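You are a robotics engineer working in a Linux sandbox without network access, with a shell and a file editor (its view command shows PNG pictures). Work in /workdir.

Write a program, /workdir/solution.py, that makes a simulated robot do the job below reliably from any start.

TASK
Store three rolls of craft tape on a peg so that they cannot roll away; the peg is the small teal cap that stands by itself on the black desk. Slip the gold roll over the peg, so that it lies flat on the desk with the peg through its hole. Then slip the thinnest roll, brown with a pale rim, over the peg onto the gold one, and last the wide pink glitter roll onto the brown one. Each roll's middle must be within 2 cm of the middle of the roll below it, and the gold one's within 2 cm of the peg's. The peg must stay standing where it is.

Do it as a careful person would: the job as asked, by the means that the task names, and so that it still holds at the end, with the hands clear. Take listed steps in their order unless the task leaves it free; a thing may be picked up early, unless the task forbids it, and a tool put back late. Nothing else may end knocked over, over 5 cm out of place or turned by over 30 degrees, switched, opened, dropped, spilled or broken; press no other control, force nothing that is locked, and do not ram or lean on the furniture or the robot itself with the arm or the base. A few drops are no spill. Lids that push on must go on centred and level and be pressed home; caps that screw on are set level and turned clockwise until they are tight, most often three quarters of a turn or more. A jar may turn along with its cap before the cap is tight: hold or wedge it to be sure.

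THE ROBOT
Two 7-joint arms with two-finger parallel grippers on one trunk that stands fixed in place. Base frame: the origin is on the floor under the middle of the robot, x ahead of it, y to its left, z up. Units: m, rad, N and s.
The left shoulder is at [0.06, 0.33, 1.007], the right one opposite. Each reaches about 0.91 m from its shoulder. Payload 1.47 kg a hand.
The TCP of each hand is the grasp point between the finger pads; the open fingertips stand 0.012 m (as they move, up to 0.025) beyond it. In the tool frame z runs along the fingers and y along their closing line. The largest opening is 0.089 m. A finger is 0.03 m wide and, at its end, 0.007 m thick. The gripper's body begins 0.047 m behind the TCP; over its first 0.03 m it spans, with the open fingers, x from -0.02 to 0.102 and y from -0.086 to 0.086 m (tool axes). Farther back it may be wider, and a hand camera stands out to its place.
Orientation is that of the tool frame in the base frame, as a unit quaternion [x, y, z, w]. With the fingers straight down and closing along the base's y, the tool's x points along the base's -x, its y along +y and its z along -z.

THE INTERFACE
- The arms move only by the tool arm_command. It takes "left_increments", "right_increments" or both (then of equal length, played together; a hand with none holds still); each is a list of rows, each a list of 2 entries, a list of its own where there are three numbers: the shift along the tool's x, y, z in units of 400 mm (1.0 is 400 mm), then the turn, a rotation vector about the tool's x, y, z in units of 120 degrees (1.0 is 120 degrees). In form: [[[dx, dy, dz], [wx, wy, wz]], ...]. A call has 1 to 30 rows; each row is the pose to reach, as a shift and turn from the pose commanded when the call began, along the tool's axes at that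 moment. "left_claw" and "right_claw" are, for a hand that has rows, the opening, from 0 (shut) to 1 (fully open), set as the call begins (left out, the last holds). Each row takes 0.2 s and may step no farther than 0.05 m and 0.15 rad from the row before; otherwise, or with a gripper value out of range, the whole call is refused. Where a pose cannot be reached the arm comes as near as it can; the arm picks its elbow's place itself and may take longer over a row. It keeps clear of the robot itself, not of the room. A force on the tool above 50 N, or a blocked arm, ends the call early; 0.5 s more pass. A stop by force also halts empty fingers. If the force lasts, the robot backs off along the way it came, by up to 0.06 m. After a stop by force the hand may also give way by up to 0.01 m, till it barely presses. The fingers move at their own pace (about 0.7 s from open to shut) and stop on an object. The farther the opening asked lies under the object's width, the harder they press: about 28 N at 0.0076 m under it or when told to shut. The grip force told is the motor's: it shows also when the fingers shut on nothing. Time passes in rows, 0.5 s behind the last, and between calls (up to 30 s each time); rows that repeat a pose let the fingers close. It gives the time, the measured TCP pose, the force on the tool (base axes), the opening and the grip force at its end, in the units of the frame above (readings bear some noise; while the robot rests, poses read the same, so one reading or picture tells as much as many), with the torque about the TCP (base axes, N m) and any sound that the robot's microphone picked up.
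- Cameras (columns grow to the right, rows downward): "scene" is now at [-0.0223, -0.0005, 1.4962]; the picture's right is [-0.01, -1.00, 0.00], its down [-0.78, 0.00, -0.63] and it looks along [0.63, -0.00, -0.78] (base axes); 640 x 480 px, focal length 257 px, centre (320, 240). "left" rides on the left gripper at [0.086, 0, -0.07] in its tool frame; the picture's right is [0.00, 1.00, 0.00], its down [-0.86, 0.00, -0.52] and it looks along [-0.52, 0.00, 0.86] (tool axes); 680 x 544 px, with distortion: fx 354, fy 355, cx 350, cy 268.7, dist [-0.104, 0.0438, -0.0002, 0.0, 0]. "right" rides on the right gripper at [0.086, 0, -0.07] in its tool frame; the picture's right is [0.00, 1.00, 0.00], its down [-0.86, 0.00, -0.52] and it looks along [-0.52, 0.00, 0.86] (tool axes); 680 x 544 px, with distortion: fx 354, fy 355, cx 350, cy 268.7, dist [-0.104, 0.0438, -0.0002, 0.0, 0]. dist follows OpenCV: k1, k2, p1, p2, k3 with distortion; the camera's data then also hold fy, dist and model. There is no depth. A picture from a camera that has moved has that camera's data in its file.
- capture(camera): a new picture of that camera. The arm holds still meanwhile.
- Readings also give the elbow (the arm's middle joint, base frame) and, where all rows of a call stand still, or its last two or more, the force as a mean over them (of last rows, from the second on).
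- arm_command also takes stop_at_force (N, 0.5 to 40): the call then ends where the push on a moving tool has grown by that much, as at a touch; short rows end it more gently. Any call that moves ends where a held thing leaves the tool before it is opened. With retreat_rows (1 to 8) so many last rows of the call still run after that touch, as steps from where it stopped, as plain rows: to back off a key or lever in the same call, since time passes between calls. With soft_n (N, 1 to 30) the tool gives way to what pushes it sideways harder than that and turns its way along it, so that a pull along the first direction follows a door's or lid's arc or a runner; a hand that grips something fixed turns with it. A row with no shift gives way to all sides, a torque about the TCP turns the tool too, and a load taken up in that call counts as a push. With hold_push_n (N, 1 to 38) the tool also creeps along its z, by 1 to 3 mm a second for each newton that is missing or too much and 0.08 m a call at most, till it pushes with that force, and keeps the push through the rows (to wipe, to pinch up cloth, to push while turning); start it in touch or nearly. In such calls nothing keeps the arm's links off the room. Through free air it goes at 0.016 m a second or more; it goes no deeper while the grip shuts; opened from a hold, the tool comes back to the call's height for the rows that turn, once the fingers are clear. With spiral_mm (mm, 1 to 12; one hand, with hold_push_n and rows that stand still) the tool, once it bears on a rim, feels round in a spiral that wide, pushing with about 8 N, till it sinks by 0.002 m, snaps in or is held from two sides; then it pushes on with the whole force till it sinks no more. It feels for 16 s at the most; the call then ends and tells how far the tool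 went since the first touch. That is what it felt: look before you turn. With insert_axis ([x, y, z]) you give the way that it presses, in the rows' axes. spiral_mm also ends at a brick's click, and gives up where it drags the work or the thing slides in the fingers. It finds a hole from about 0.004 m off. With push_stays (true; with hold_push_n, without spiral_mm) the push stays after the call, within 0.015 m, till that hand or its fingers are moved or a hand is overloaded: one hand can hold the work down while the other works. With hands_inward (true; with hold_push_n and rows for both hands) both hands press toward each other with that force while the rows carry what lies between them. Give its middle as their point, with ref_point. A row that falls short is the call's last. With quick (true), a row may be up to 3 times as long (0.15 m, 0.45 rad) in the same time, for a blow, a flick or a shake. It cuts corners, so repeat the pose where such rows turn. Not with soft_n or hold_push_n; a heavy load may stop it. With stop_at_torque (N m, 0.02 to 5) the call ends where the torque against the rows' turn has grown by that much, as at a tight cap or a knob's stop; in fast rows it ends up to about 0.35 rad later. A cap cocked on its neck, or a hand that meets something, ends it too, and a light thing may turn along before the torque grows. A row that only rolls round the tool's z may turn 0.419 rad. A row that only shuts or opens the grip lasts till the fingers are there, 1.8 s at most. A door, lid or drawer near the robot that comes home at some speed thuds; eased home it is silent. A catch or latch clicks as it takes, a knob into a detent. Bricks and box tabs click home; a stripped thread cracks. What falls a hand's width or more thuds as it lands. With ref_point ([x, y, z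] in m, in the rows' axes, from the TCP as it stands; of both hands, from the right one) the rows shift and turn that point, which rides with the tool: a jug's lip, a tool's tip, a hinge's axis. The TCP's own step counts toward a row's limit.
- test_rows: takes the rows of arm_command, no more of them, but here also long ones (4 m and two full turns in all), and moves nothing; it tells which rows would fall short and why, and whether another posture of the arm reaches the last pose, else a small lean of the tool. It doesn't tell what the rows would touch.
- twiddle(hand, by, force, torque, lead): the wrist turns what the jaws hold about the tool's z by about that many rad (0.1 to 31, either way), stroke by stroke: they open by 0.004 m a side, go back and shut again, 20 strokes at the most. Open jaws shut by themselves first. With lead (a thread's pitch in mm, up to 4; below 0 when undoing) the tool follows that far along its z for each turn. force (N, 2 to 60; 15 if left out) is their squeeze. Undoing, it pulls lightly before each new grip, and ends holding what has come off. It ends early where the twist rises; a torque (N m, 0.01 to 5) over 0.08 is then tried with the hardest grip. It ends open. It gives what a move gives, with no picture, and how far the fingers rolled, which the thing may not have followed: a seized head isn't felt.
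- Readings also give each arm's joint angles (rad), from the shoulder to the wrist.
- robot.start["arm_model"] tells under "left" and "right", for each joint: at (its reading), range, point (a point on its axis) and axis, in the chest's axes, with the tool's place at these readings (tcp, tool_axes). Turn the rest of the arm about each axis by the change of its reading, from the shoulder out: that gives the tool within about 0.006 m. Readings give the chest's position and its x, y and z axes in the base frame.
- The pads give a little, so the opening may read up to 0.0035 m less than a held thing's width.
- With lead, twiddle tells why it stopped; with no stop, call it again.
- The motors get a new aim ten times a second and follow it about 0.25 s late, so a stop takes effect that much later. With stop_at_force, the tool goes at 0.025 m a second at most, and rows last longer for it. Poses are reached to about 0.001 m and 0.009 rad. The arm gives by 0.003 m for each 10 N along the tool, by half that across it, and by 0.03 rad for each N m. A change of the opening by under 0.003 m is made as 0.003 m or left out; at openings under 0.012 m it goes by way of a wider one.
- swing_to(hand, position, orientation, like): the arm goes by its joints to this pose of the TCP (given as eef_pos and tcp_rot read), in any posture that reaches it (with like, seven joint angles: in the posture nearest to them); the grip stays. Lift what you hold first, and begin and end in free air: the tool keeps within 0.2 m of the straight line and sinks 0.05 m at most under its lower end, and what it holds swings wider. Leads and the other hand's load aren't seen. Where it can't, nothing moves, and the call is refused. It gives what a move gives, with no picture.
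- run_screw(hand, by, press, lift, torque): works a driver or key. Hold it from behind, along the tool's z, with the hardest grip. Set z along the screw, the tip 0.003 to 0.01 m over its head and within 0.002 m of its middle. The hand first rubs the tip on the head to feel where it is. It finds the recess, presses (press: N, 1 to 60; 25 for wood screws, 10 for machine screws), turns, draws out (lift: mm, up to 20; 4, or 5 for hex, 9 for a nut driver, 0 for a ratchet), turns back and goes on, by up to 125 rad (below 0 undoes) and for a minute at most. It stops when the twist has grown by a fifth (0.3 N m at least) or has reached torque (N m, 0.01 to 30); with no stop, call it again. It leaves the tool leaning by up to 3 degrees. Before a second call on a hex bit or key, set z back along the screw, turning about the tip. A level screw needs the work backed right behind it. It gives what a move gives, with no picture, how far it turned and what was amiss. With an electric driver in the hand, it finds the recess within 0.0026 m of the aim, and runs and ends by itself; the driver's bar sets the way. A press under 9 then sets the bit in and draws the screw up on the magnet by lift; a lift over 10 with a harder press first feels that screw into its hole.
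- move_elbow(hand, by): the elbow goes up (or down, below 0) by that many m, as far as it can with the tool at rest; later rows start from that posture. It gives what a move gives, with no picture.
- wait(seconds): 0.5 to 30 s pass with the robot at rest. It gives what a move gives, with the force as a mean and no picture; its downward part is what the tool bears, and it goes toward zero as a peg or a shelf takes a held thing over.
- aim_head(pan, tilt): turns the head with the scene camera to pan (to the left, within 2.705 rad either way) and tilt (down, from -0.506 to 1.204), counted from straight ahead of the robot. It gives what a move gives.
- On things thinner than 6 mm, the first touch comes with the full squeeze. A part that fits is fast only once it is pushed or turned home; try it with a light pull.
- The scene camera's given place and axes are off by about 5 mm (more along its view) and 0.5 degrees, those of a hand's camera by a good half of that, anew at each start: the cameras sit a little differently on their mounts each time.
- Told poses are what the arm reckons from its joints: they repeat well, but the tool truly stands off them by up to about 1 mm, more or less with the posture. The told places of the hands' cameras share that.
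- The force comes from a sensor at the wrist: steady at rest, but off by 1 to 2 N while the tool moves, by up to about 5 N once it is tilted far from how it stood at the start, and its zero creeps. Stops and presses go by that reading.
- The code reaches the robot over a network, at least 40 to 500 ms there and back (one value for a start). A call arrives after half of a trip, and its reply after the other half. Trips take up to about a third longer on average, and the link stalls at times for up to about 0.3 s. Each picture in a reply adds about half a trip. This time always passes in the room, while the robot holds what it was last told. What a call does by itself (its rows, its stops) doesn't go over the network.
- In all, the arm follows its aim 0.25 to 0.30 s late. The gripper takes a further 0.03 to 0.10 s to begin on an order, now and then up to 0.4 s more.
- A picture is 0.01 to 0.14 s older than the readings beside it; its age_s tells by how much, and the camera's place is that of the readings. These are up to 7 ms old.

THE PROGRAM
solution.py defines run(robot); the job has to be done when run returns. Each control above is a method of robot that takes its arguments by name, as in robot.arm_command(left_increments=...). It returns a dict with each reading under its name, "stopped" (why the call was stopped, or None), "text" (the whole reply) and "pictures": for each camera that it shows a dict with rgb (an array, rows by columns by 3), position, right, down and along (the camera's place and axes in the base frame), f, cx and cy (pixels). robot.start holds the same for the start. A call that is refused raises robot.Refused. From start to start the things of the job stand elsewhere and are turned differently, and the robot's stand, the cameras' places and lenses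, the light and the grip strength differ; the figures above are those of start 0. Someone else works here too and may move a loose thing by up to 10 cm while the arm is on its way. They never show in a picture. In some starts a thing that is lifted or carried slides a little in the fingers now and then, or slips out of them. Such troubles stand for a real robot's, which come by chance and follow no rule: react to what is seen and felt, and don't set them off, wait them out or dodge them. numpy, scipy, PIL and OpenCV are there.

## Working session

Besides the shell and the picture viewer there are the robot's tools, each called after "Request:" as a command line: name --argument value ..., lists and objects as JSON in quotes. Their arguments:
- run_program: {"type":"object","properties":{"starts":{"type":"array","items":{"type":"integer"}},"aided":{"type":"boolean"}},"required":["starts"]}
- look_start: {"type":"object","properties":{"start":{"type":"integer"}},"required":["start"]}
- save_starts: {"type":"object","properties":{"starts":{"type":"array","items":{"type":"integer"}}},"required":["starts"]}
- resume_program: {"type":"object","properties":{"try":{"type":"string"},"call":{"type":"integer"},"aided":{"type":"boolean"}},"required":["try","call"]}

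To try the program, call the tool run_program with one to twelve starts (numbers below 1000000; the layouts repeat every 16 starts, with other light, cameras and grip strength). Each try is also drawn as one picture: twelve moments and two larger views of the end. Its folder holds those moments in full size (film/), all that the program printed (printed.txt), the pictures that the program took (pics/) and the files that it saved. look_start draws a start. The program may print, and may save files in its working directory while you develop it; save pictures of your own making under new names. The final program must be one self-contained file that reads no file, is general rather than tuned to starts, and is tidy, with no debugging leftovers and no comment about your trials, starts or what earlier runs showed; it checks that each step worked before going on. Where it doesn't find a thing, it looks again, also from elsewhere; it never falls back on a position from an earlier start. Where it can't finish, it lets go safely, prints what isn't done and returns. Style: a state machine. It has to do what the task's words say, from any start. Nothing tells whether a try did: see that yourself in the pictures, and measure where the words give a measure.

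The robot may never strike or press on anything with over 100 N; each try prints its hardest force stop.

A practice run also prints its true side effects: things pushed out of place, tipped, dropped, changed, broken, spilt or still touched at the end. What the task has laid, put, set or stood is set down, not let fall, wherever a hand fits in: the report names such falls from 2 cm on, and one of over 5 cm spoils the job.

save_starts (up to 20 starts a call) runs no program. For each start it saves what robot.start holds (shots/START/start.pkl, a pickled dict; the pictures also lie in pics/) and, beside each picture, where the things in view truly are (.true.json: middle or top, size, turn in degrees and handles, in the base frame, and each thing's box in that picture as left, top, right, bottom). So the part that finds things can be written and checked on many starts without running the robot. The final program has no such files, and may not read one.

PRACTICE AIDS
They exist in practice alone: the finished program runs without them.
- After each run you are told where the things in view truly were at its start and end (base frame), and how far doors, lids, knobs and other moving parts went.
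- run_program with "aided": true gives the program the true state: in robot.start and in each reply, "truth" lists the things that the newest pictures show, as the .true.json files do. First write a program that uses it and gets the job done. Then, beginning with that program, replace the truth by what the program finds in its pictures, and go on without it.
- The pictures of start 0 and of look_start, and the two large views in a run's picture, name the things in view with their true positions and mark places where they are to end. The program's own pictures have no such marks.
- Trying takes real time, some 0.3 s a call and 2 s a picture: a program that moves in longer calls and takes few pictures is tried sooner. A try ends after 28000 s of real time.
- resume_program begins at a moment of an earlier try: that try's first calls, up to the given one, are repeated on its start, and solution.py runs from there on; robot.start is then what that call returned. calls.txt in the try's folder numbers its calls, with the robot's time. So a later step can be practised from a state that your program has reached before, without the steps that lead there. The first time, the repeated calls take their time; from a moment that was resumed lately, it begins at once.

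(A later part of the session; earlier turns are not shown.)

View /workdir/pics/m.png

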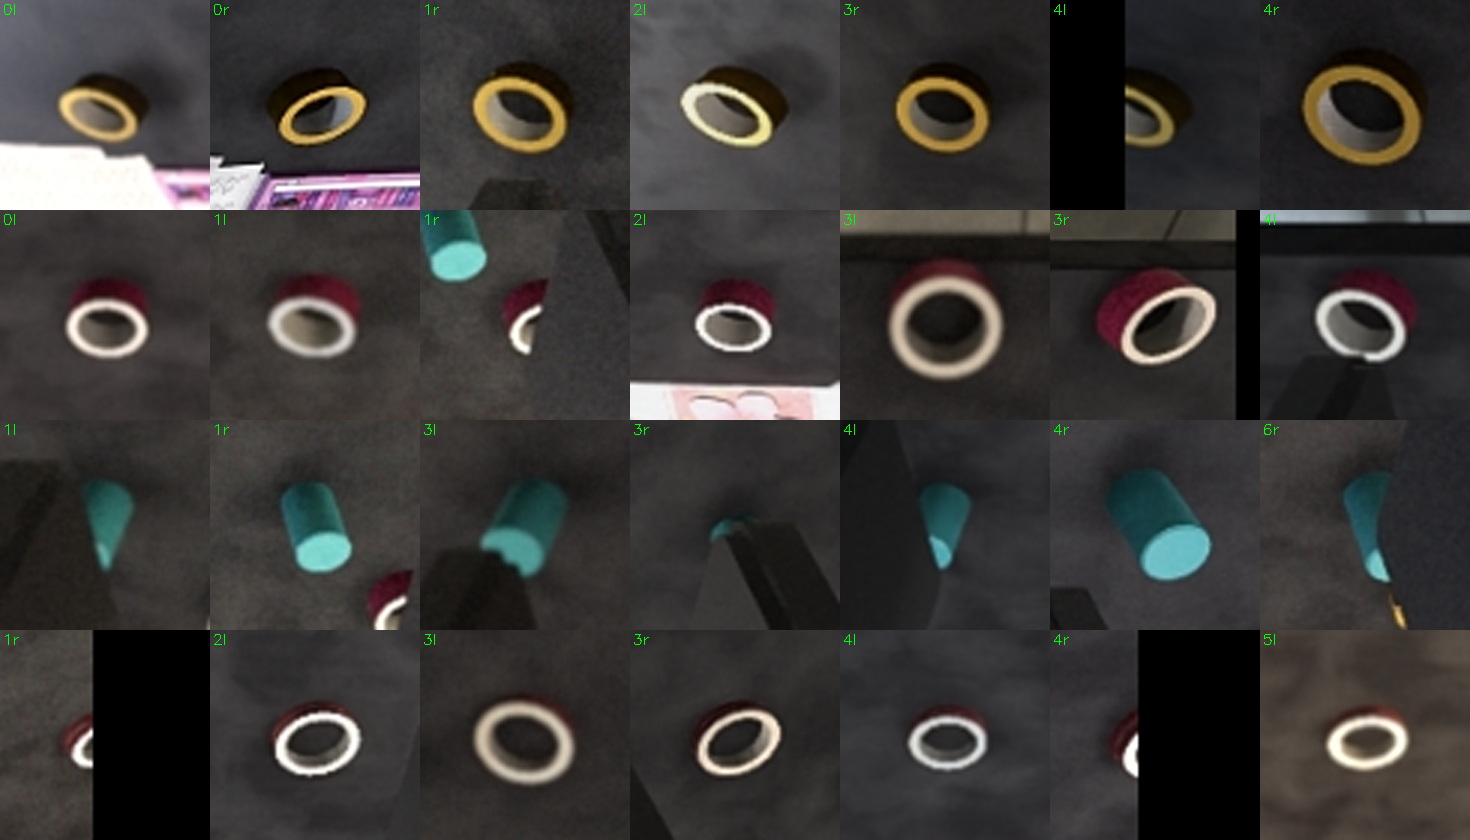

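View /workdir/pics/m2.png

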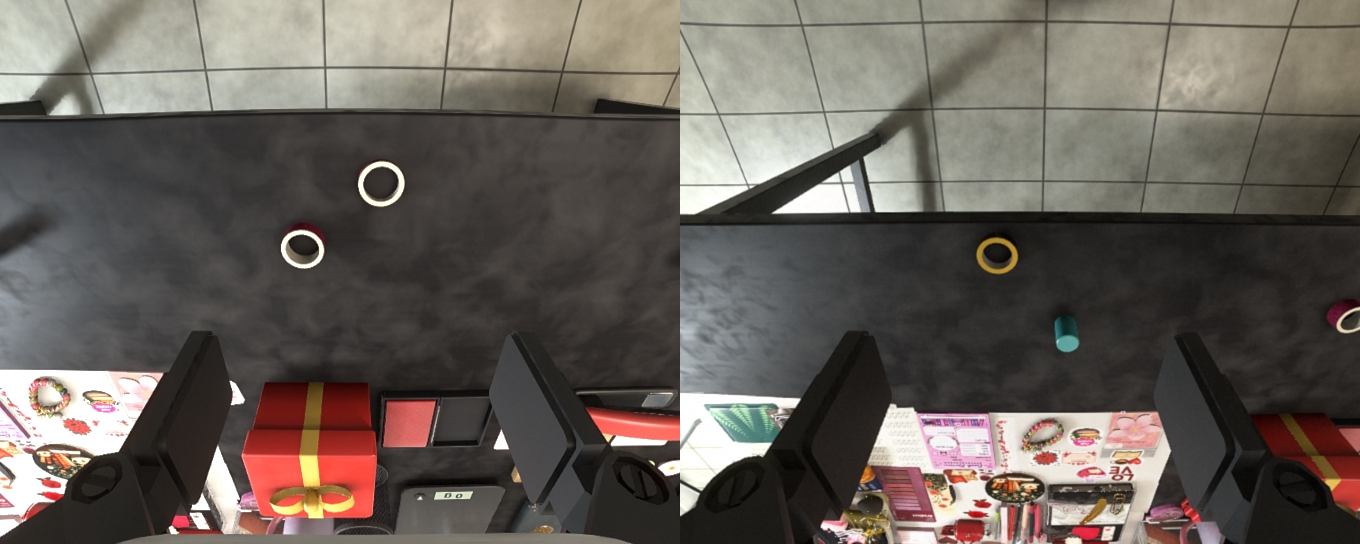

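```bash
cd /workdir; cat > solution.py <<'E'
import numpy as np, json
from scipy.spatial.transform import Rotation as Rot
UP=np.array([0,0,1.])
def frame(yaw,tilt):
    h=np.array([np.cos(yaw),np.sin(yaw),0]); z=h*np.sin(tilt)-UP*np.cos(tilt); x=h*np.cos(tilt)+UP*np.sin(tilt)
    return np.column_stack([x,np.cross(z,x),z])
class B:
    def __init__(s,robot): s.r=robot; s.last=robot.start; s.truth={}; s.note(robot.start)
    def note(s,rep):
        s.last=rep
        t=rep.get('truth')
        if t:
            for k in (t['things'] if isinstance(t,dict) else t): s.truth[k['name']]=k
        return rep
    def pose(s,h): return np.array(s.last[h+'_eef_pos']),Rot.from_quat(s.last[h+'_tcp_rot']).as_matrix()
    def move(s,h,p,R,step=0.03,claw=None,hold=0,**kw):
        p0,R0=s.pose(h); d=R0.T@(p-p0); w=Rot.from_matrix(R0.T@R).as_rotvec()
        n=int(max(1,np.ceil(np.linalg.norm(d)/step),np.ceil(np.linalg.norm(w)/0.12)))
        rows=[[list(d*i/n/0.4),list(w*i/n/np.radians(120))] for i in range(1,n+1)]
        rows+=[rows[-1]]*hold
        a={h+'_increments':rows}
        if claw is not None: a[h+'_claw']=claw
        rep=s.note(s.r.arm_command(**a,**kw))
        p1,R1=s.pose(h)
        print('move',h,np.round(p,4),'err',np.round((p1-p)*1000,1),np.round(Rot.from_matrix(R1@R.T).as_rotvec(),4),rep['stopped'],rep['clock'],list(rep.get('pictures',{})),rep[h+'_ft_force'],rep[h+'_grip_width'],rep[h+'_grip_force'],rep[h+'_joint angles'])
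        return rep
def run(robot):
    b=B(robot)
    print(robot.start.get('truth'))
    for h,sg in (('right',-1),('left',1)):
        R=frame(0,np.radians(35))
        rep=b.note(robot.swing_to(hand=h,position=[0.58,0.27*sg,1.0],orientation=list(Rot.from_matrix(R).as_quat()),like=[0,-0.3,0,1.2,0,0.8,0]))
        print(rep['text'])
    for c in ('left','right','scene'):
        rep=b.note(robot.capture(camera=c)); print(rep['text'], list(rep))
    h='right'
    # desk touches
    for tilt,w in ((45,0.038),(45,0.06),(30,0.038),(15,0.038),(0,0.038),(55,0.038)):
        R=frame(0,np.radians(tilt))
        p=np.array([0.66,-0.28,0.80])
        b.move(h,p,R,claw=w/0.089,hold=2)
        rep=b.move(h,p-[0,0,0.04],R,step=0.002,stop_at_force=3)
        print('TOUCH',tilt,w,rep['text'])
        b.move(h,p,R)
    g=np.array(b.truth['foil washi tape']['centre']); peg=np.array(b.truth['glue stick cap']['centre'])
    def at(c,z,yaw,tilt):
        R=frame(yaw,tilt); return np.array([c[0],c[1],z])-R@np.array([-0.015,0,0.024]),R
    t=np.radians(45)
    yaw=np.arctan2(g[1]+0.33,g[0]-0.06)
    b.move(h,*at(g,0.81,yaw,t),claw=0.7); b.note(robot.capture(camera=h))
    b.move(h,*at(g,0.752,yaw,t),step=0.015); b.note(robot.capture(camera=h))
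    b.move(h,*at(g,0.752,yaw,t),claw=0.33,hold=3); b.note(robot.capture(camera=h)); print(b.truth['foil washi tape'])
    b.move(h,*at(g,0.80,yaw,t)); b.note(robot.capture(camera=h)); print(b.truth['foil washi tape'])
    yaw=np.arctan2(peg[1]+0.33,peg[0]-0.06)
    b.move(h,*at(peg,0.80,yaw,t)); b.note(robot.capture(camera=h)); print(b.truth['foil washi tape'],b.truth['glue stick cap'])
    b.note(robot.capture(camera='left')); b.note(robot.capture(camera='scene'))
    b.move(h,*at(peg,0.78,yaw,t),step=0.005); b.note(robot.capture(camera=h)); print(b.truth['foil washi tape'],b.truth['glue stick cap'])
    b.move(h,*at(peg,0.752,yaw,t),step=0.005); b.note(robot.capture(camera=h)); print(b.truth['foil washi tape'],b.truth['glue stick cap'])
    b.move(h,*at(peg,0.752,yaw,t),claw=0.65,hold=3)
    b.move(h,*at(peg,0.82,yaw,t)); b.note(robot.capture(camera=h)); print(b.truth['foil washi tape'],b.truth['glue stick cap'])
E
```

```text
(no output)
```

Request:
run_program --starts '[1]' --aided true

```text
start 1: the program crashed; ended at 9 s after 5 calls; force stops 0; side effects: none; picture: runs/003_start1/film.png
truly, at the start (base frame, m): foil washi tape middle [0.629, -0.401, 0.756], turned 2.0 degrees; desk front strip top [0.69, 0.2, 0.75], turned -90.0 degrees; lettered washi tape middle [0.772, 0.359, 0.754], turned 64.0 degrees; glitter washi tape middle [0.758, 0.012, 0.758], turned -133.0 degrees; glue stick cap middle [0.69, -0.05, 0.767], turned -90.0 degrees
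truly, at the end (base frame, m): foil washi tape middle [0.629, -0.401, 0.756], turned 2.0 degrees; desk front strip top [0.69, 0.2, 0.75], turned -90.0 degrees; lettered washi tape middle [0.772, 0.359, 0.754], turned 64.0 degrees; glitter washi tape middle [0.758, 0.012, 0.758], turned -133.0 degrees; glue stick cap middle [0.69, -0.05, 0.767], turned -90.0 degrees; box lid middle [0.935, 0.295, 0.847], turned -90.0 degrees; torn sticker middle [0.895, 0.172, 0.75], turned -78.0 degrees; gift box middle [0.935, 0.295, 0.798], turned -90.0 degrees; review notepad middle [0.929, -0.202, 0.752], turned -89.0 degrees; chilli sticker sheet middle [0.939, -0.32, 0.75], its own corners [[0.848, -0.26, 0.75], [0.85, -0.383, 0.751], [1.029, -0.38, 0.75], [1.027, -0.257, 0.75]], 100% lying open
 0.767], 'size': [0.025, 0.025, 0.035], 'yaw': -90.0, 'tilt': 0, 'foot_top_z': [0.75, 0.785]}]
clock: 4.0
left_eef_pos: [0.4426, 0.1349, 1.0301]
left_tcp_rot: [0.0, 1.0, 0.0, 0.0]
left_ft_force: [0.1, 0.2, 0.3]
left_ft_torque: [-0.03, 0.01, 0.0]
left_grip_width: 0.089
left_grip_force: 0.0
left_joint angles: [0.784, -0.173, -0.288, 2.037, -0.051, 1.271, -2.627]
left_elbow: [0.0701, 0.3411, 1.3041]
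right_eef_pos: [0.5799, -0.2697, 0.9997]
right_tcp_rot: [0.953, 0.001, 0.301, -0.002]
right_ft_force: [0.3, -0.3, 0.6]
right_ft_torque: [0.04, 0.09, 0.03]
right_grip_width: 0.089
right_grip_force: 0.1
right_joint angles: [0.606, -0.195, -0.49, 2.381, -0.429, 0.349, 0.456]
right_elbow: [0.0651, -0.3569, 1.303]
chest position: [0.0001, 0.0001, 1.007]
chest axes: [[1.0, 0.0, 0.0], [0.0, 1.0, 0.0], [0.0, 0.0, 1.0]]
head pan, tilt: [-0.065, 0.895]
clock: 8.3
left_eef_pos: [0.5799, 0.2702, 0.9996]
left_tcp_rot: [0.954, 0.001, 0.301, -0.001]
left_ft_force: [0.3, 0.1, 0.2]
left_ft_torque: [-0.01, 0.05, -0.01]
left_grip_width: 0.089
left_grip_force: 0.0
left_joint angles: [0.545, -0.188, -0.428, 2.381, -0.412, 0.347, 0.447]
left_elbow: [0.0641, 0.3529, 1.3042]
right_eef_pos: [0.58, -0.2697, 0.9996]
right_tcp_rot: [0.953, 0.001, 0.301, -0.001]
right_ft_force: [0.2, -0.6, 0.8]
right_ft_torque: [0.08, 0.09, 0.06]
right_grip_width: 0.089
right_grip_force: 0.1
right_joint angles: [0.607, -0.194, -0.49, 2.381, -0.429, 0.347, 0.454]
right_elbow: [0.0651, -0.3569, 1.303]
chest position: [0.0001, 0.0001, 1.007]
chest axes: [[1.0, 0.0, 0.0], [0.0, 1.0, 0.0], [0.0, 0.0, 1.0]]
head pan, tilt: [-0.065, 0.895]
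taken ['stopped', 'text', 'taken', 'truth', 'pictures']
taken ['stopped', 'text', 'taken', 'truth', 'pictures']
taken ['stopped', 'text', 'taken', 'truth', 'pictures']
Traceback (most recent call last):
  File "solution.py", line 41, in run
    b.move(h,p,R,claw=w/0.089,hold=2)
    ~~~~~~^^^^^^^^^^^^^^^^^^^^^^^^^^^
  File "solution.py", line 17, in move
    p0,R0=s.pose(h); d=R0.T@(p-p0); w=Rot.from_matrix(R0.T@R).as_rotvec()
          ~~~~~~^^^
  File "solution.py", line 15, in pose
    def pose(s,h): return np.array(s.last[h+'_eef_pos']),Rot.from_quat(s.last[h+'_tcp_rot']).as_matrix()
                                   ~~~~~~^^^^^^^^^^^^^^
KeyError: 'right_eef_pos'
```

```bash
cd /workdir; sed -i 's/        s.last=rep$/        s.last={**s.last,**rep}/; s/print(robot.start.get(.truth.))/pass/; s/^        print(rep\[.text.\])/        pass/; s/print(.TOUCH.,tilt,w,rep\[.text.\])/print("TOUCH",tilt,w,rep["right_eef_pos"],rep["text"][:160].replace("\\n"," "))/' solution.py
```

```text
(no output)
```

Request:
run_program --starts '[1]' --aided true

```text
start 1: the program ran to its end; ended at 63 s after 42 calls; force stops 0; side effects: none; picture: runs/004_start1/film.png
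truly, at the start (base frame, m): foil washi tape middle [0.629, -0.401, 0.756], turned 2.0 degrees; desk front strip top [0.69, 0.2, 0.75], turned -90.0 degrees; lettered washi tape middle [0.772, 0.359, 0.754], turned 64.0 degrees; glitter washi tape middle [0.758, 0.012, 0.758], turned -133.0 degrees; glue stick cap middle [0.69, -0.05, 0.767], turned -90.0 degrees
truly, at the end (base frame, m): foil washi tape middle [0.69, -0.05, 0.756], turned 33.0 degrees; desk front strip top [0.69, 0.2, 0.75], turned -90.0 degrees; lettered washi tape middle [0.772, 0.359, 0.754], turned 64.0 degrees; glitter washi tape middle [0.758, 0.012, 0.758], turned -133.0 degrees; glue stick cap middle [0.69, -0.05, 0.767], turned -90.0 degrees; bead bracelet middle [0.91, -0.074, 0.755], turned -90.0 degrees; reading sticker middle [0.918, -0.006, 0.75], turned -90.0 degrees; blossom note pack middle [0.917, 0.069, 0.751], turned -90.0 degrees; flower ruler middle [0.951, -0.126, 0.751], turned -89.0 degrees; review notepad middle [0.929, -0.202, 0.752], turned -89.0 degrees; bouquet sticker middle [0.976, -0.066, 0.75], turned -90.0 degrees; library card sticker middle [0.977, -0.011, 0.75], turned -90.0 degrees; torn sticker middle [0.895, 0.172, 0.75], turned -78.0 degrees; coffee sticker middle [0.977, 0.07, 0.751], turned -90.0 degrees; potion sticker middle [1.028, 0.016, 0.75], turned -90.0 degrees; dark rose sticker middle [1.029, -0.165, 0.75], turned -90.0 degrees
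ame': 'foil washi tape', 'centre': [0.629, -0.401, 0.756], 'size': [0.04, 0.04, 0.013], 'yaw': 3.0, 'tilt': 0, 'foot_top_z': [0.75, 0.763]}
move right [ 0.6227 -0.4002  0.8276] err [-1.1  0.2  0.6] [ 0.0022  0.0042 -0.0007] None 52.6 [] [0.3, -0.4, 1.3] 0.0416 19.3 [0.48, 0.546, -0.782, 2.377, -0.642, -0.574, 0.768]
{'name': 'foil washi tape', 'centre': [0.628, -0.401, 0.805], 'size': [0.04, 0.04, 0.013], 'yaw': 2.0, 'tilt': 0, 'foot_top_z': [0.799, 0.812]}
move right [ 0.6842 -0.0526  0.8276] err [ 1.9 -0.3 -0.5] [-0.0029 -0.0016 -0.0053] None 55.8 [] [0.1, -1.4, 0.9] 0.0416 20.0 [0.559, 0.682, -0.298, 1.897, -0.735, -0.288, 0.782]
{'name': 'foil washi tape', 'centre': [0.692, -0.051, 0.804], 'size': [0.04, 0.04, 0.013], 'yaw': 33.0, 'tilt': 0, 'foot_top_z': [0.798, 0.811]} {'name': 'glue stick cap', 'centre': [0.69, -0.05, 0.767], 'size': [0.025, 0.025, 0.035], 'yaw': -90.0, 'tilt': 0, 'foot_top_z': [0.75, 0.785]}
move right [ 0.6842 -0.0526  0.8076] err [ 0.  -0.   0.7] [ 0.0059 -0.0006  0.005 ] None 57.8 [] [0.3, -1.2, 0.4] 0.0416 20.3 [0.585, 0.737, -0.333, 1.894, -0.702, -0.349, 0.771]
{'name': 'foil washi tape', 'centre': [0.69, -0.05, 0.785], 'size': [0.04, 0.04, 0.013], 'yaw': 34.0, 'tilt': 0, 'foot_top_z': [0.778, 0.792]} {'name': 'glue stick cap', 'centre': [0.69, -0.05, 0.767], 'size': [0.025, 0.025, 0.035], 'yaw': -90.0, 'tilt': 0, 'foot_top_z': [0.75, 0.785]}
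move right [ 0.6842 -0.0526  0.7796] err [ 0.2  0.7 -0.2] [-0.0029 -0.0016 -0.0053] None 60.0 [] [0.2, -1.2, 1.0] 0.0416 19.6 [0.681, 0.838, -0.456, 1.857, -0.712, -0.414, 0.873]
{'name': 'foil washi tape', 'centre': [0.69, -0.05, 0.756], 'size': [0.04, 0.04, 0.013], 'yaw': 33.0, 'tilt': 0, 'foot_top_z': [0.75, 0.763]} {'name': 'glue stick cap', 'centre': [0.69, -0.05, 0.767], 'size': [0.025, 0.025, 0.035], 'yaw': -90.0, 'tilt': 0, 'foot_top_z': [0.75, 0.785]}
move right [ 0.6842 -0.0526  0.7796] err [ 0.1 -0.6 -0.6] [-0.0025 -0.0005  0.004 ] None 61.6 [] [0.3, -1.1, 0.2] 0.0576 0.2 [0.67, 0.836, -0.45, 1.857, -0.721, -0.419, 0.869]
move right [ 0.6842 -0.0526  0.8476] err [-0.8 -0.  -0.8] [-0.0023  0.0023  0.002 ] None 62.8 [] [1.0, -0.7, 0.4] 0.0576 0.1 [0.503, 0.627, -0.246, 1.89, -0.878, -0.237, 0.883]
{'name': 'foil washi tape', 'centre': [0.69, -0.05, 0.756], 'size': [0.04, 0.04, 0.013], 'yaw': 33.0, 'tilt': 0, 'foot_top_z': [0.75, 0.763]} {'name': 'glue stick cap', 'centre': [0.69, -0.05, 0.767], 'size': [0.025, 0.025, 0.035], 'yaw': -90.0, 'tilt': 0, 'foot_top_z': [0.75, 0.785]}
```

```bash
cd /workdir; ls runs/004_start1 runs/004_start1/pics | head -60; grep -v "^{" runs/004_start1/printed.txt | cut -c1-230 | head -32
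```

```text
runs/004_start1:
calls.txt
film
film.png
pics
printed.txt
solution.py

runs/004_start1/pics:
000_left.json
000_left.png
000_right.json
000_right.png
000_scene.json
000_scene.png
004_left.json
004_left.png
005_right.json
005_right.png
006_scene.json
006_scene.png
032_right.json
032_right.png
034_right.json
034_right.png
037_right.json
037_right.png
039_right.json
039_right.png
041_right.json
041_right.png
042_left.json
042_left.png
043_scene.json
043_scene.png
045_right.json
045_right.png
047_right.json
047_right.png
051_right.json
051_right.png
taken ['stopped', 'text', 'taken', 'truth', 'pictures']
taken ['stopped', 'text', 'taken', 'truth', 'pictures']
taken ['stopped', 'text', 'taken', 'truth', 'pictures']
move right [ 0.66 -0.28  0.8 ] err [-0.1  0.4  0. ] [ 0.0052  0.0014 -0.0022] None 11.4 [] [0.9, -0.8, 1.0] 0.0384 0.1 [0.585, 0.653, -0.611, 2.257, -0.417, -0.513, 0.682]
move right [ 0.66 -0.28  0.76] err [ 0.4 -0.2 17.6] [-0.0018  0.004  -0.0008] stopped in row 14 (right hand): the force on the tool changed by as much as was asked; the commanded pose now lies on the row's line, as far along as th
TOUCH 45 0.038 [0.6604, -0.2802, 0.7776] clock: 14.8 left_eef_pos: [0.5798, 0.2703, 0.9996] left_tcp_rot: [0.954, 0.0, 0.301, 0.001] left_ft_force: [0.3, -0.2, -0.1] left_ft_torque: [0.03, 0.02, 0.01] 
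move right [ 0.66 -0.28  0.8 ] err [-0.5 -0.2 -0.8] [-0.0018 -0.0031 -0.0008] None 15.6 [] [0.5, -1.0, 0.4] 0.0384 0.0 [0.597, 0.658, -0.616, 2.262, -0.391, -0.52, 0.661]
move right [ 0.66 -0.28  0.8 ] err [0.1 0.5 1.1] [-0.0037 -0.0031 -0.0015] None 16.9 [] [0.3, -0.6, 0.8] 0.0605 0.1 [0.599, 0.653, -0.616, 2.262, -0.391, -0.515, 0.66]
move right [ 0.66 -0.28  0.76] err [ 0.4  0.1 15.3] [-0.0008 -0.0005  0.0018] stopped in row 16 (right hand): the force on the tool changed by as much as was asked; the commanded pose now lies on the row's line, as far along as th
TOUCH 45 0.06 [0.6604, -0.2799, 0.7753] clock: 20.6 left_eef_pos: [0.5797, 0.2703, 0.9996] left_tcp_rot: [0.954, 0.001, 0.301, 0.001] left_ft_force: [0.3, -0.2, -0.2] left_ft_torque: [0.03, 0.02, 0.01
move right [ 0.66 -0.28  0.8 ] err [-1.  -0.1 -0.6] [ 0.0074 -0.0005  0.0031] None 21.5 [] [0.0, -1.3, 0.9] 0.0605 0.1 [0.567, 0.648, -0.59, 2.264, -0.4, -0.518, 0.654]
move right [ 0.66 -0.28  0.8 ] err [ 0.2 -0.1  0.6] [-0.0053 -0.0003 -0.0035] None 23.1 [] [0.2, -0.5, 0.7] 0.0384 0.2 [0.026, 0.49, -0.016, 2.121, -0.642, 0.007, 0.658]
move right [ 0.66 -0.28  0.76] err [ 0.9  0.5 18.6] [ 0.0049 -0.0003 -0.0028] stopped in row 14 (right hand): the force on the tool changed by as much as was asked; the commanded pose now lies on the row's line, as far along as th
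TOUCH 30 0.038 [0.6609, -0.2795, 0.7786] clock: 26.4 left_eef_pos: [0.5797, 0.2703, 0.9996] left_tcp_rot: [0.954, 0.001, 0.301, 0.001] left_ft_force: [0.5, 0.1, 0.0] left_ft_torque: [0.01, 0.06, -0.01]
move right [ 0.66 -0.28  0.8 ] err [-1.7  0.1 -1. ] [-0.004   0.0036  0.0072] None 27.2 [] [0.0, -0.3, 0.6] 0.0384 0.1 [0.014, 0.49, -0.003, 2.126, -0.639, 0.007, 0.641]
move right [ 0.66 -0.28  0.8 ] err [ 1.8 -0.4  0.5] [0.004  0.0012 0.0005] None 28.9 [] [0.1, -0.4, 0.8] 0.0384 0.0 [-0.23, 0.546, 0.326, 1.925, -0.396, 0.463, 0.365]
move right [ 0.66 -0.28  0.76] err [ 0.2 -0.5 17.3] [ 0.0022  0.0012 -0.0017] stopped in row 15 (right hand): the force on the tool changed by as much as was asked; the commanded pose now lies on the row's line, as far along as th
TOUCH 15 0.038 [0.6602, -0.2805, 0.7773] clock: 32.4 left_eef_pos: [0.5797, 0.2703, 0.9996] left_tcp_rot: [0.954, 0.001, 0.301, 0.001] left_ft_force: [0.5, -0.1, -0.1] left_ft_torque: [0.04, 0.04, 0.0]
move right [ 0.66 -0.28  0.8 ] err [-0.1  0.4 -0.5] [-0.0062 -0.0011  0.0012] None 33.4 [] [0.2, -0.2, 0.3] 0.0384 0.1 [-0.213, 0.539, 0.309, 1.937, -0.407, 0.452, 0.379]
move right [ 0.66 -0.28  0.8 ] err [ 0.  -0.2  0.9] [ 0.006 -0.004 -0.002] None 35.0 [] [0.2, -0.3, 0.2] 0.0384 0.0 [-0.22, 0.667, 0.367, 1.646, -0.284, 0.878, 0.26]
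move right [ 0.66 -0.28  0.76] err [ 0.   0.5 14.3] [ 0.     0.    -0.004] stopped in row 15 (right hand): the force on the tool changed by as much as was asked; the commanded pose now lies on the row's line, as far along as the t
TOUCH 0 0.038 [0.66, -0.2795, 0.7743] clock: 38.7 left_eef_pos: [0.5797, 0.2703, 0.9996] left_tcp_rot: [0.954, 0.001, 0.301, 0.001] left_ft_force: [0.1, -0.1, -0.2] left_ft_torque: [0.02, -0.01, 0.0
move right [ 0.66 -0.28  0.8 ] err [ 0.9 -0.5  0.7] [ 0.002 -0.002 -0.004] None 39.7 [] [-0.1, -0.2, 0.1] 0.0384 0.0 [-0.211, 0.67, 0.358, 1.637, -0.283, 0.885, 0.258]
move right [ 0.66 -0.28  0.8 ] err [-0.8  0.5 -0.7] [-0.0018  0.004   0.0035] None 42.3 [] [0.5, -1.3, 1.1] 0.0384 0.2 [0.766, 0.853, -0.78, 2.293, -0.248, -0.805, 0.733]
move right [ 0.66 -0.28  0.76] err [ 0.  -0.5 15.9] [-0.0018  0.004   0.0035] stopped in row 14 (right hand): the force on the tool changed by as much as was asked; the commanded pose now lies on the row's line, as far along as th
TOUCH 55 0.038 [0.66, -0.2805, 0.7759] clock: 45.8 left_eef_pos: [0.5797, 0.2703, 0.9996] left_tcp_rot: [0.954, 0.001, 0.301, 0.001] left_ft_force: [0.1, 0.2, 0.1] left_ft_torque: [-0.01, 0.02, -0.02
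move right [ 0.66 -0.28  0.8 ] err [-0.7  0.4 -0.2] [-0.0036 -0.0032  0.0026] None 46.6 [] [0.6, -1.2, 0.9] 0.0384 0.1 [0.761, 0.853, -0.77, 2.295, -0.23, -0.812, 0.716]
move right [ 0.6227 -0.4002  0.8376] err [-0.1 -0.1  0.2] [ 0.0005 -0.0047 -0.0034] None 48.2 [] [0.4, -0.5, 1.1] 0.0624 0.0 [0.492, 0.522, -0.799, 2.379, -0.661, -0.559, 0.777]
move right [ 0.6227 -0.4002  0.7796] err [ 0.   0.2 -0.6] [ 0.0009  0.0016 -0.0034] None 49.8 [] [0.3, -1.2, 0.5] 0.0624 0.0 [0.469, 0.74, -0.756, 2.339, -0.543, -0.705, 0.777]
move right [ 0.6227 -0.4002  0.7796] err [ 0.2 -0.3 -0.3] [0.0008 0.0024 0.0075] None 51.4 [] [0.4, -0.9, 1.1] 0.0416 20.3 [0.461, 0.738, -0.752, 2.335, -0.555, -0.71, 0.775]
move right [ 0.6227 -0.4002  0.8276] err [-1.1  0.2  0.6] [ 0.0022  0.0042 -0.0007] None 52.6 [] [0.3, -0.4, 1.3] 0.0416 19.3 [0.48, 0.546, -0.782, 2.377, -0.642, -0.574, 0.768]
move right [ 0.6842 -0.0526  0.8276] err [ 1.9 -0.3 -0.5] [-0.0029 -0.0016 -0.0053] None 55.8 [] [0.1, -1.4, 0.9] 0.0416 20.0 [0.559, 0.682, -0.298, 1.897, -0.735, -0.288, 0.782]
```

View /workdir/runs/004_start1/film.png

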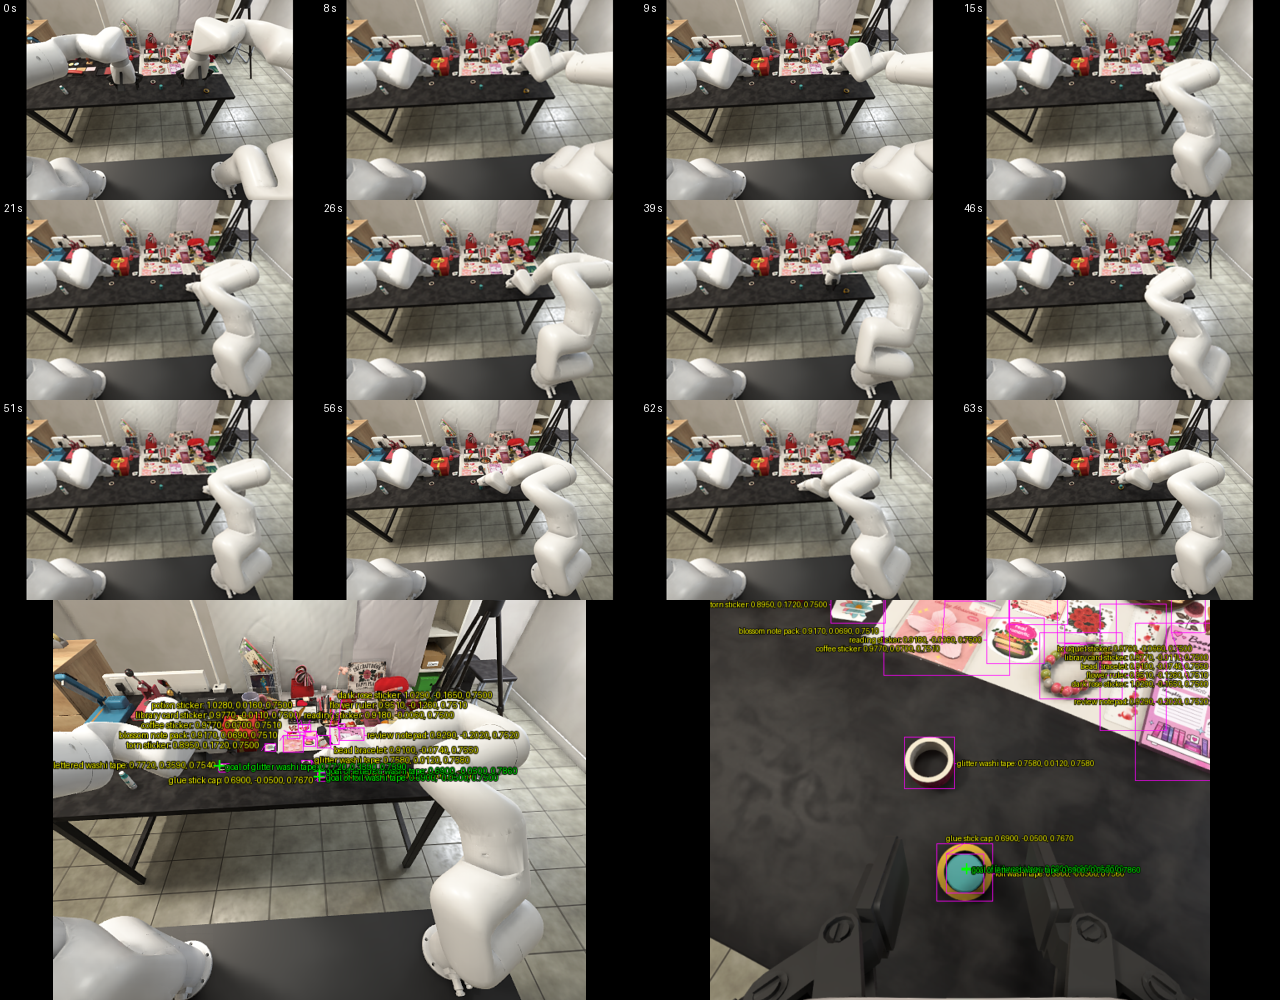

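```bash
cd /workdir; cat > grid.py <<'E'
import sys,cv2,numpy as np
# usage: grid.py out cols scale crop(x0,y0,x1,y1 or -) files...
out,cols,sc,crop=sys.argv[1],int(sys.argv[2]),float(sys.argv[3]),sys.argv[4]
ims=[]
for f in sys.argv[5:]:
    im=cv2.imread(f)
    if im.shape[:2]!=(544,680): im=cv2.resize(im,(680,544))
    if crop!='-':
        x0,y0,x1,y1=map(int,crop.split(',')); im=im[y0:y1,x0:x1]
    im=cv2.resize(im,None,fx=sc,fy=sc,interpolation=cv2.INTER_AREA if sc<1 else cv2.INTER_CUBIC)
    p=f.split('/'); cv2.putText(im,p[1][-9:]+' '+p[-1][:-4],(2,14),0,0.45,(0,255,0)); ims.append(im)
while len(ims)%cols: ims.append(np.zeros_like(ims[0]))
cv2.imwrite(out,np.vstack([np.hstack(ims[i:i+cols]) for i in range(0,len(ims),cols)]))
E
P=runs/004_start1/pics; python3 grid.py pics/a.png 2 1 - $P/004_left.png $P/005_right.png; python3 grid.py pics/b.png 4 1.1 190,230,510,544 $P/032_right.png $P/034_right.png $P/037_right.png $P/039_right.png $P/041_right.png $P/045_right.png $P/047_right.png $P/051_right.png; grep -m1 -A1 "stopped in row" runs/004_start1/printed.txt | head -1; sed -n 1,14p runs/004_start1/calls.txt | cut -c1-200
```

```text
move right [ 0.66 -0.28  0.76] err [ 0.4 -0.2 17.6] [-0.0018  0.004  -0.0008] stopped in row 14 (right hand): the force on the tool changed by as much as was asked; the commanded pose now lies on the row's line, as far along as the tool got 14.8 [] [0.8, -1.0, 1.5] 0.0384 0.0 [0.586, 0.726, -0.604, 2.238, -0.375, -0.555, 0.675]
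1 4.0 s swing_to
2 8.3 s swing_to
3 8.4 s capture
4 8.5 s capture
5 8.7 s capture
6 11.4 s arm_command
7 14.8 s arm_command
8 15.6 s arm_command
9 16.9 s arm_command
10 20.6 s arm_command
11 21.5 s arm_command
12 23.1 s arm_command
13 26.4 s arm_command
14 27.2 s arm_command
```

View /workdir/pics/a.png

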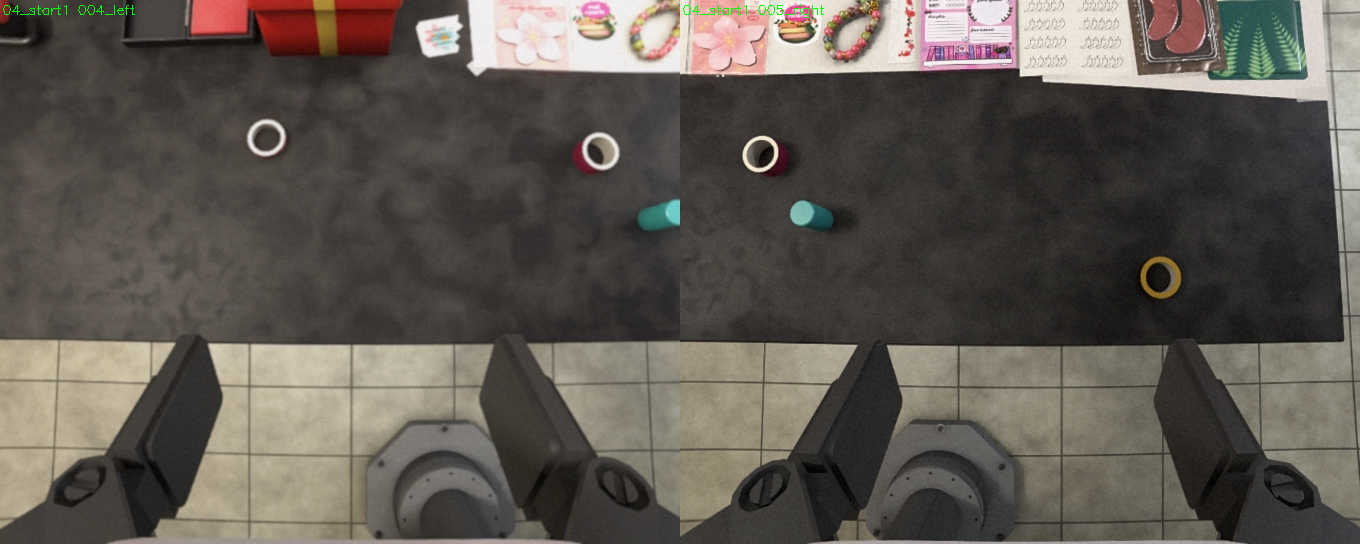

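View /workdir/pics/b.png

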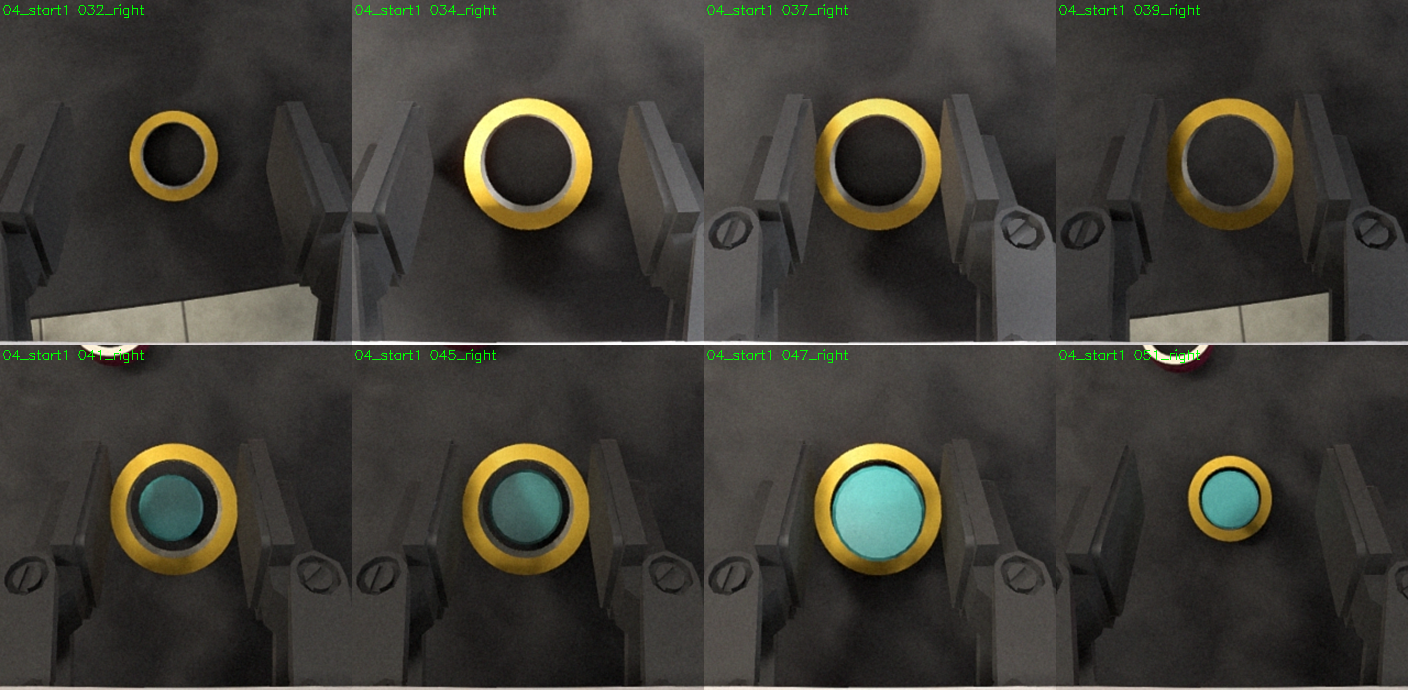

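```bash
cd /workdir; cat > collect.py <<'E'
import numpy as np, json, pickle
from scipy.spatial.transform import Rotation as Rot
UP=np.array([0,0,1.])
SIDE={'left':1,'right':-1}
def frame(yaw,tilt):
    h=np.array([np.cos(yaw),np.sin(yaw),0]); z=h*np.sin(tilt)-UP*np.cos(tilt); x=h*np.cos(tilt)+UP*np.sin(tilt)
    return np.column_stack([x,np.cross(z,x),z])
def tip(w): return np.sqrt(0.055**2-(w/2-0.009)**2)-0.0299
def at(c,z,yaw,tilt,w=0.039):
    R=frame(yaw,tilt); return np.array([c[0],c[1],z])-R@np.array([-0.015,0,tip(w)]),R
def stretch(h,p,R):
    v=R.T@(np.array([0.06,0.33*SIDE[h],1.007])-p)+[0,0,0.247]
    return np.hypot(v[2],np.hypot(v[0],v[1])-0.076)
def radial(h,c): return np.arctan2(c[1]-0.33*SIDE[h],c[0]-0.06)
def handpts(w):
    t=tip(w); P=[]
    for x0,x1,y0,y1,z0,z1 in ((-.015,.015,w/2,w/2+.009,t-.022,t),(-.016,.016,w/2,w/2+.017,t-.045,t-.022),(-.016,.016,w/2-.01,w/2+.037,t-.075,t-.048),(-.02,.102,0,w/2+.042,-.077,-.047),(-.04,.04,0,.055,-.15,-.077)):
        g=np.array(np.meshgrid(*[np.linspace(a,b,int((b-a)/.008)+2) for a,b in((x0,x1),(y0,y1),(z0,z1))])).reshape(3,-1).T
        P+=[g,g*[1,-1,1]]
    return np.vstack(P)
HP=handpts(0.06)
def clearance(p,R,obs):
    W=p+HP@R.T; W=W[W[:,2]<0.83]
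    return min([np.hypot(np.maximum(np.hypot(*(W[:,:2]-c[:2]).T)-r,0),np.maximum(W[:,2]-top,0)).min() for c,r,top in obs]+[1])
def best_yaw(h,c,z,tilt,obs):
    out=[]
    for d in np.radians(np.arange(-60,61,10)):
        yaw=radial(h,c)+d; p,R=at(c,z,yaw,tilt); s=stretch(h,p,R); cl=clearance(p,R,obs)
        out.append((abs(d)+ 100*max(0,s-0.61)+2000*max(0,s-0.64)+150*max(0,0.015-cl)+1000*max(0,0.005-cl),yaw,s,cl))
    return min(out)
NAMES={'gold':'foil washi tape','brown':'lettered washi tape','pink':'glitter washi tape','peg':'glue stick cap'}
H={'gold':.013,'brown':.008,'pink':.017,'peg':.035}
class B:
    def __init__(s,robot):
        s.r=robot; s.last={}; s.truth={}; s.note(robot.start); s.log=[]; s.aim={h:s.pose(h) for h in SIDE}; s.moves=[]
    def note(s,rep):
        s.last={**s.last,**rep}
        for k in rep.get('truth') or []:
            o=s.truth.get(k['name'])
            if o and k['name'] in NAMES.values() and k['name']!=getattr(s,'held',None) and np.linalg.norm(np.subtract(o['centre'],k['centre']))>0.003: print('MOVED',k['name'],o['centre'],k['centre'],k['tilt'],'at',getattr(s,'tag',''))
            s.truth[k['name']]=k
        return rep
    def c(s,n): return np.array(s.truth[NAMES[n]]['centre'])
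    def pose(s,h): return np.array(s.last[h+'_eef_pos']),Rot.from_quat(s.last[h+'_tcp_rot']).as_matrix()
    def look(s,h,tag):
        s.tag=tag
        rep=s.note(s.r.capture(camera=h))
        s.log.append(dict(tag=tag,hand=h,pic={k:v for k,v in rep['pictures'][h].items() if k!='rgb'},truth={n:s.truth.get(v) for n,v in NAMES.items()},pose=s.pose(h),w=s.last[h+'_grip_width']))
    def swing(s,h,p,R):
        s.note(s.r.swing_to(hand=h,position=list(p),orientation=list(Rot.from_matrix(R).as_quat()),like=[0,-0.3,0,2.3,0,0.4,0])); s.aim[h]=(np.array(p),R)
    def move(s,h,p,R,step=0.04,claw=None,hold=1,**kw):
        p0,R0=s.aim[h]; d=R0.T@(p-p0); w=Rot.from_matrix(R0.T@R).as_rotvec()
        n=int(max(1,np.ceil(1.5*np.linalg.norm(d)/step),np.ceil(1.5*np.linalg.norm(w)/0.14)))
        t=np.arange(1,n+1)/n
        if not kw: t=t*t*(3-2*t)
        rows=[[list(d*i/0.4),list(w*i/np.radians(120))] for i in t]
        rows+=[rows[-1]]*hold
        a={h+'_increments':rows}
        if claw is not None: a[h+'_claw']=claw/0.089
        rep=s.note(s.r.arm_command(**a,**kw))
        p1,R1=s.pose(h)
        if rep['stopped']:
            if 'as much as was asked' in rep['stopped']:
                u=(p-p0)/np.linalg.norm(p-p0); s.aim[h]=(p0+u*(u@(p1-p0)),R)
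            else: print('STOP',rep['stopped']); s.aim[h]=(p1,R1)
        else: s.aim[h]=(p,R)
        s.moves.append((h,p0,p,p1,Rot.from_matrix(R1@R.T).as_rotvec(),rep['stopped'],rep[h+'_joint angles'],rep[h+'_ft_force']))
        if 'sound' in rep['text'] or 'hear' in rep['text']: print('SOUND',[l for l in rep['text'].split('\n') if 'sound' in l or 'hear' in l])
        return rep
def run(robot):
    b=B(robot)
    try: job(b)
    finally: pickle.dump((b.log,b.moves),open('log.pkl','wb'))
def job(b):
    for h in SIDE: b.swing(h,[0.525,0.26*SIDE[h],1.01],frame(0,np.radians(35)))
    for h in SIDE: b.look(h,'survey')
    park=lambda h:b.move(h,np.array([0.52,0.42*SIDE[h],1.0]),frame(0,np.radians(35)))
    cal=set(); stack=0; cur=None; tries=0
    todo=['gold','brown','pink']
    while todo and tries<6:
        n=todo[0]; tries+=1
        def plan(hands):
            c=b.c(n); peg=b.c('peg')
            obs=[(b.c(k),0.02 if k!='peg' else .0125,b.truth[NAMES[k]]['foot_top_z'][1]) for k in NAMES if k!=n]
            o=[]
            for h in hands:
                for tilt in (45,52):
                    a=best_yaw(h,c,0.751,np.radians(tilt),obs); q=best_yaw(h,peg,0.751+stack,np.radians(tilt),[x for x in obs if np.linalg.norm((x[0]-peg)[:2])>0.02])
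                    o.append((a[0]+q[0]+(tilt-45)*0.4+abs(radial(h,c)),h,np.radians(tilt),a,q))
            return min(o)
        _,h,tilt,a,q=plan(SIDE)
        if cur!=h: park('left' if h=='right' else 'right'); cur=h
        if h not in cal:
            peg=b.c('peg')
            for d in (-0.6,0.6,0):
                b.move(h,*at(peg,0.82,radial(h,peg)+d,np.radians(45)),claw=0.06); b.look(h,'cal')
            cal.add(h)
        for k in range(3):
            c=b.c(n); _,h,tilt,a,q=plan([h]); yaw=a[1]; hd=np.array([np.cos(yaw),np.sin(yaw),0])
            b.move(h,*at(c-0.07*hd,0.83,yaw,tilt),claw=0.06); b.look(h,'approach '+n)
            if np.linalg.norm(b.c(n)-c)>0.003: continue
            b.move(h,*at(c,0.797,yaw,tilt)); b.look(h,'hover '+n)
            if np.linalg.norm(b.c(n)-c)<0.003: break
        print(n,h,round(np.degrees(tilt)),np.round(a,3),np.round(q,3))
        if b.truth[NAMES[n]]['tilt']>20: print('tilted',b.truth[NAMES[n]]); return
        b.move(h,*at(c,0.744,yaw,tilt),step=0.005,hold=0,stop_at_force=3.5)
        p,R=b.pose(h); desk=(p+R@[-0.015,0,tip(0.06)])[2]
        b.move(h,*at(c,desk+0.001,yaw,tilt)); b.look(h,'down '+n)
        b.move(h,*at(c,desk+0.001,yaw,tilt),claw=0.030,hold=2); b.look(h,'closed '+n); b.held=NAMES[n]
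        w=b.last[h+'_grip_width']; print(' desk',round(desk,4),'w',w,b.last[h+'_grip_force'])
        def rel(tag):
            b.look(h,tag+' '+n); p,R=b.pose(h); t=b.truth[NAMES[n]]
            e=b.c(n)-UP*H[n]/2-(p+R@[-0.015,0,tip(0.039)]); y=np.arctan2(R[1,2],R[0,2]); e=Rot.from_euler('z',-y).apply(e)
            ok=b.last[h+'_grip_width']>0.035
            if np.abs(e+[0,0,0.001]).max()>0.002 or t['tilt']>1 or not ok: print('  ',tag,np.round(e*1000,1),'tilt',t['tilt'],'w',b.last[h+'_grip_width'],t['centre'])
            return ok,e
        b.move(h,*at(c,0.797,yaw,tilt),step=0.02)
        ok,e=rel('lifted')
        yaw=q[1]; hd=np.array([np.cos(yaw),np.sin(yaw),0]); peg=b.c('peg')
        if ok: b.move(h,*at(peg-0.06*hd,0.797,yaw,tilt)); ok,e=rel('near'); peg=b.c('peg')
        if ok: b.move(h,*at(peg,0.797,yaw,tilt)); ok,e=rel('over'); peg=b.c('peg')
        if ok:
            peg=peg-Rot.from_euler('z',yaw).apply(e)
            b.move(h,*at(peg,0.788-e[2],yaw,tilt)); ok,e=rel('close')
        if ok:
            b.move(h,*at(peg,0.747+stack-e[2],yaw,tilt),step=0.005,hold=0,stop_at_force=3.5); ok,e=rel('seated')
        b.move(h,*b.aim[h],claw=0.056,hold=2); b.look(h,'open '+n); b.held=None
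        p,R=b.aim[h]; b.move(h,p+UP*0.06,R,step=0.03); b.look(h,'after '+n)
        b.move(h,p+UP*0.08-0.07*hd,R); b.look(h,'check '+n)
        if np.linalg.norm((b.c(n)-b.c('peg'))[:2])<0.01: stack+=H[n]; todo.pop(0)
        else: print('NOT PLACED',b.truth[NAMES[n]])
    park(cur)
E
cp collect.py solution.py
```

```text
(no output)
```

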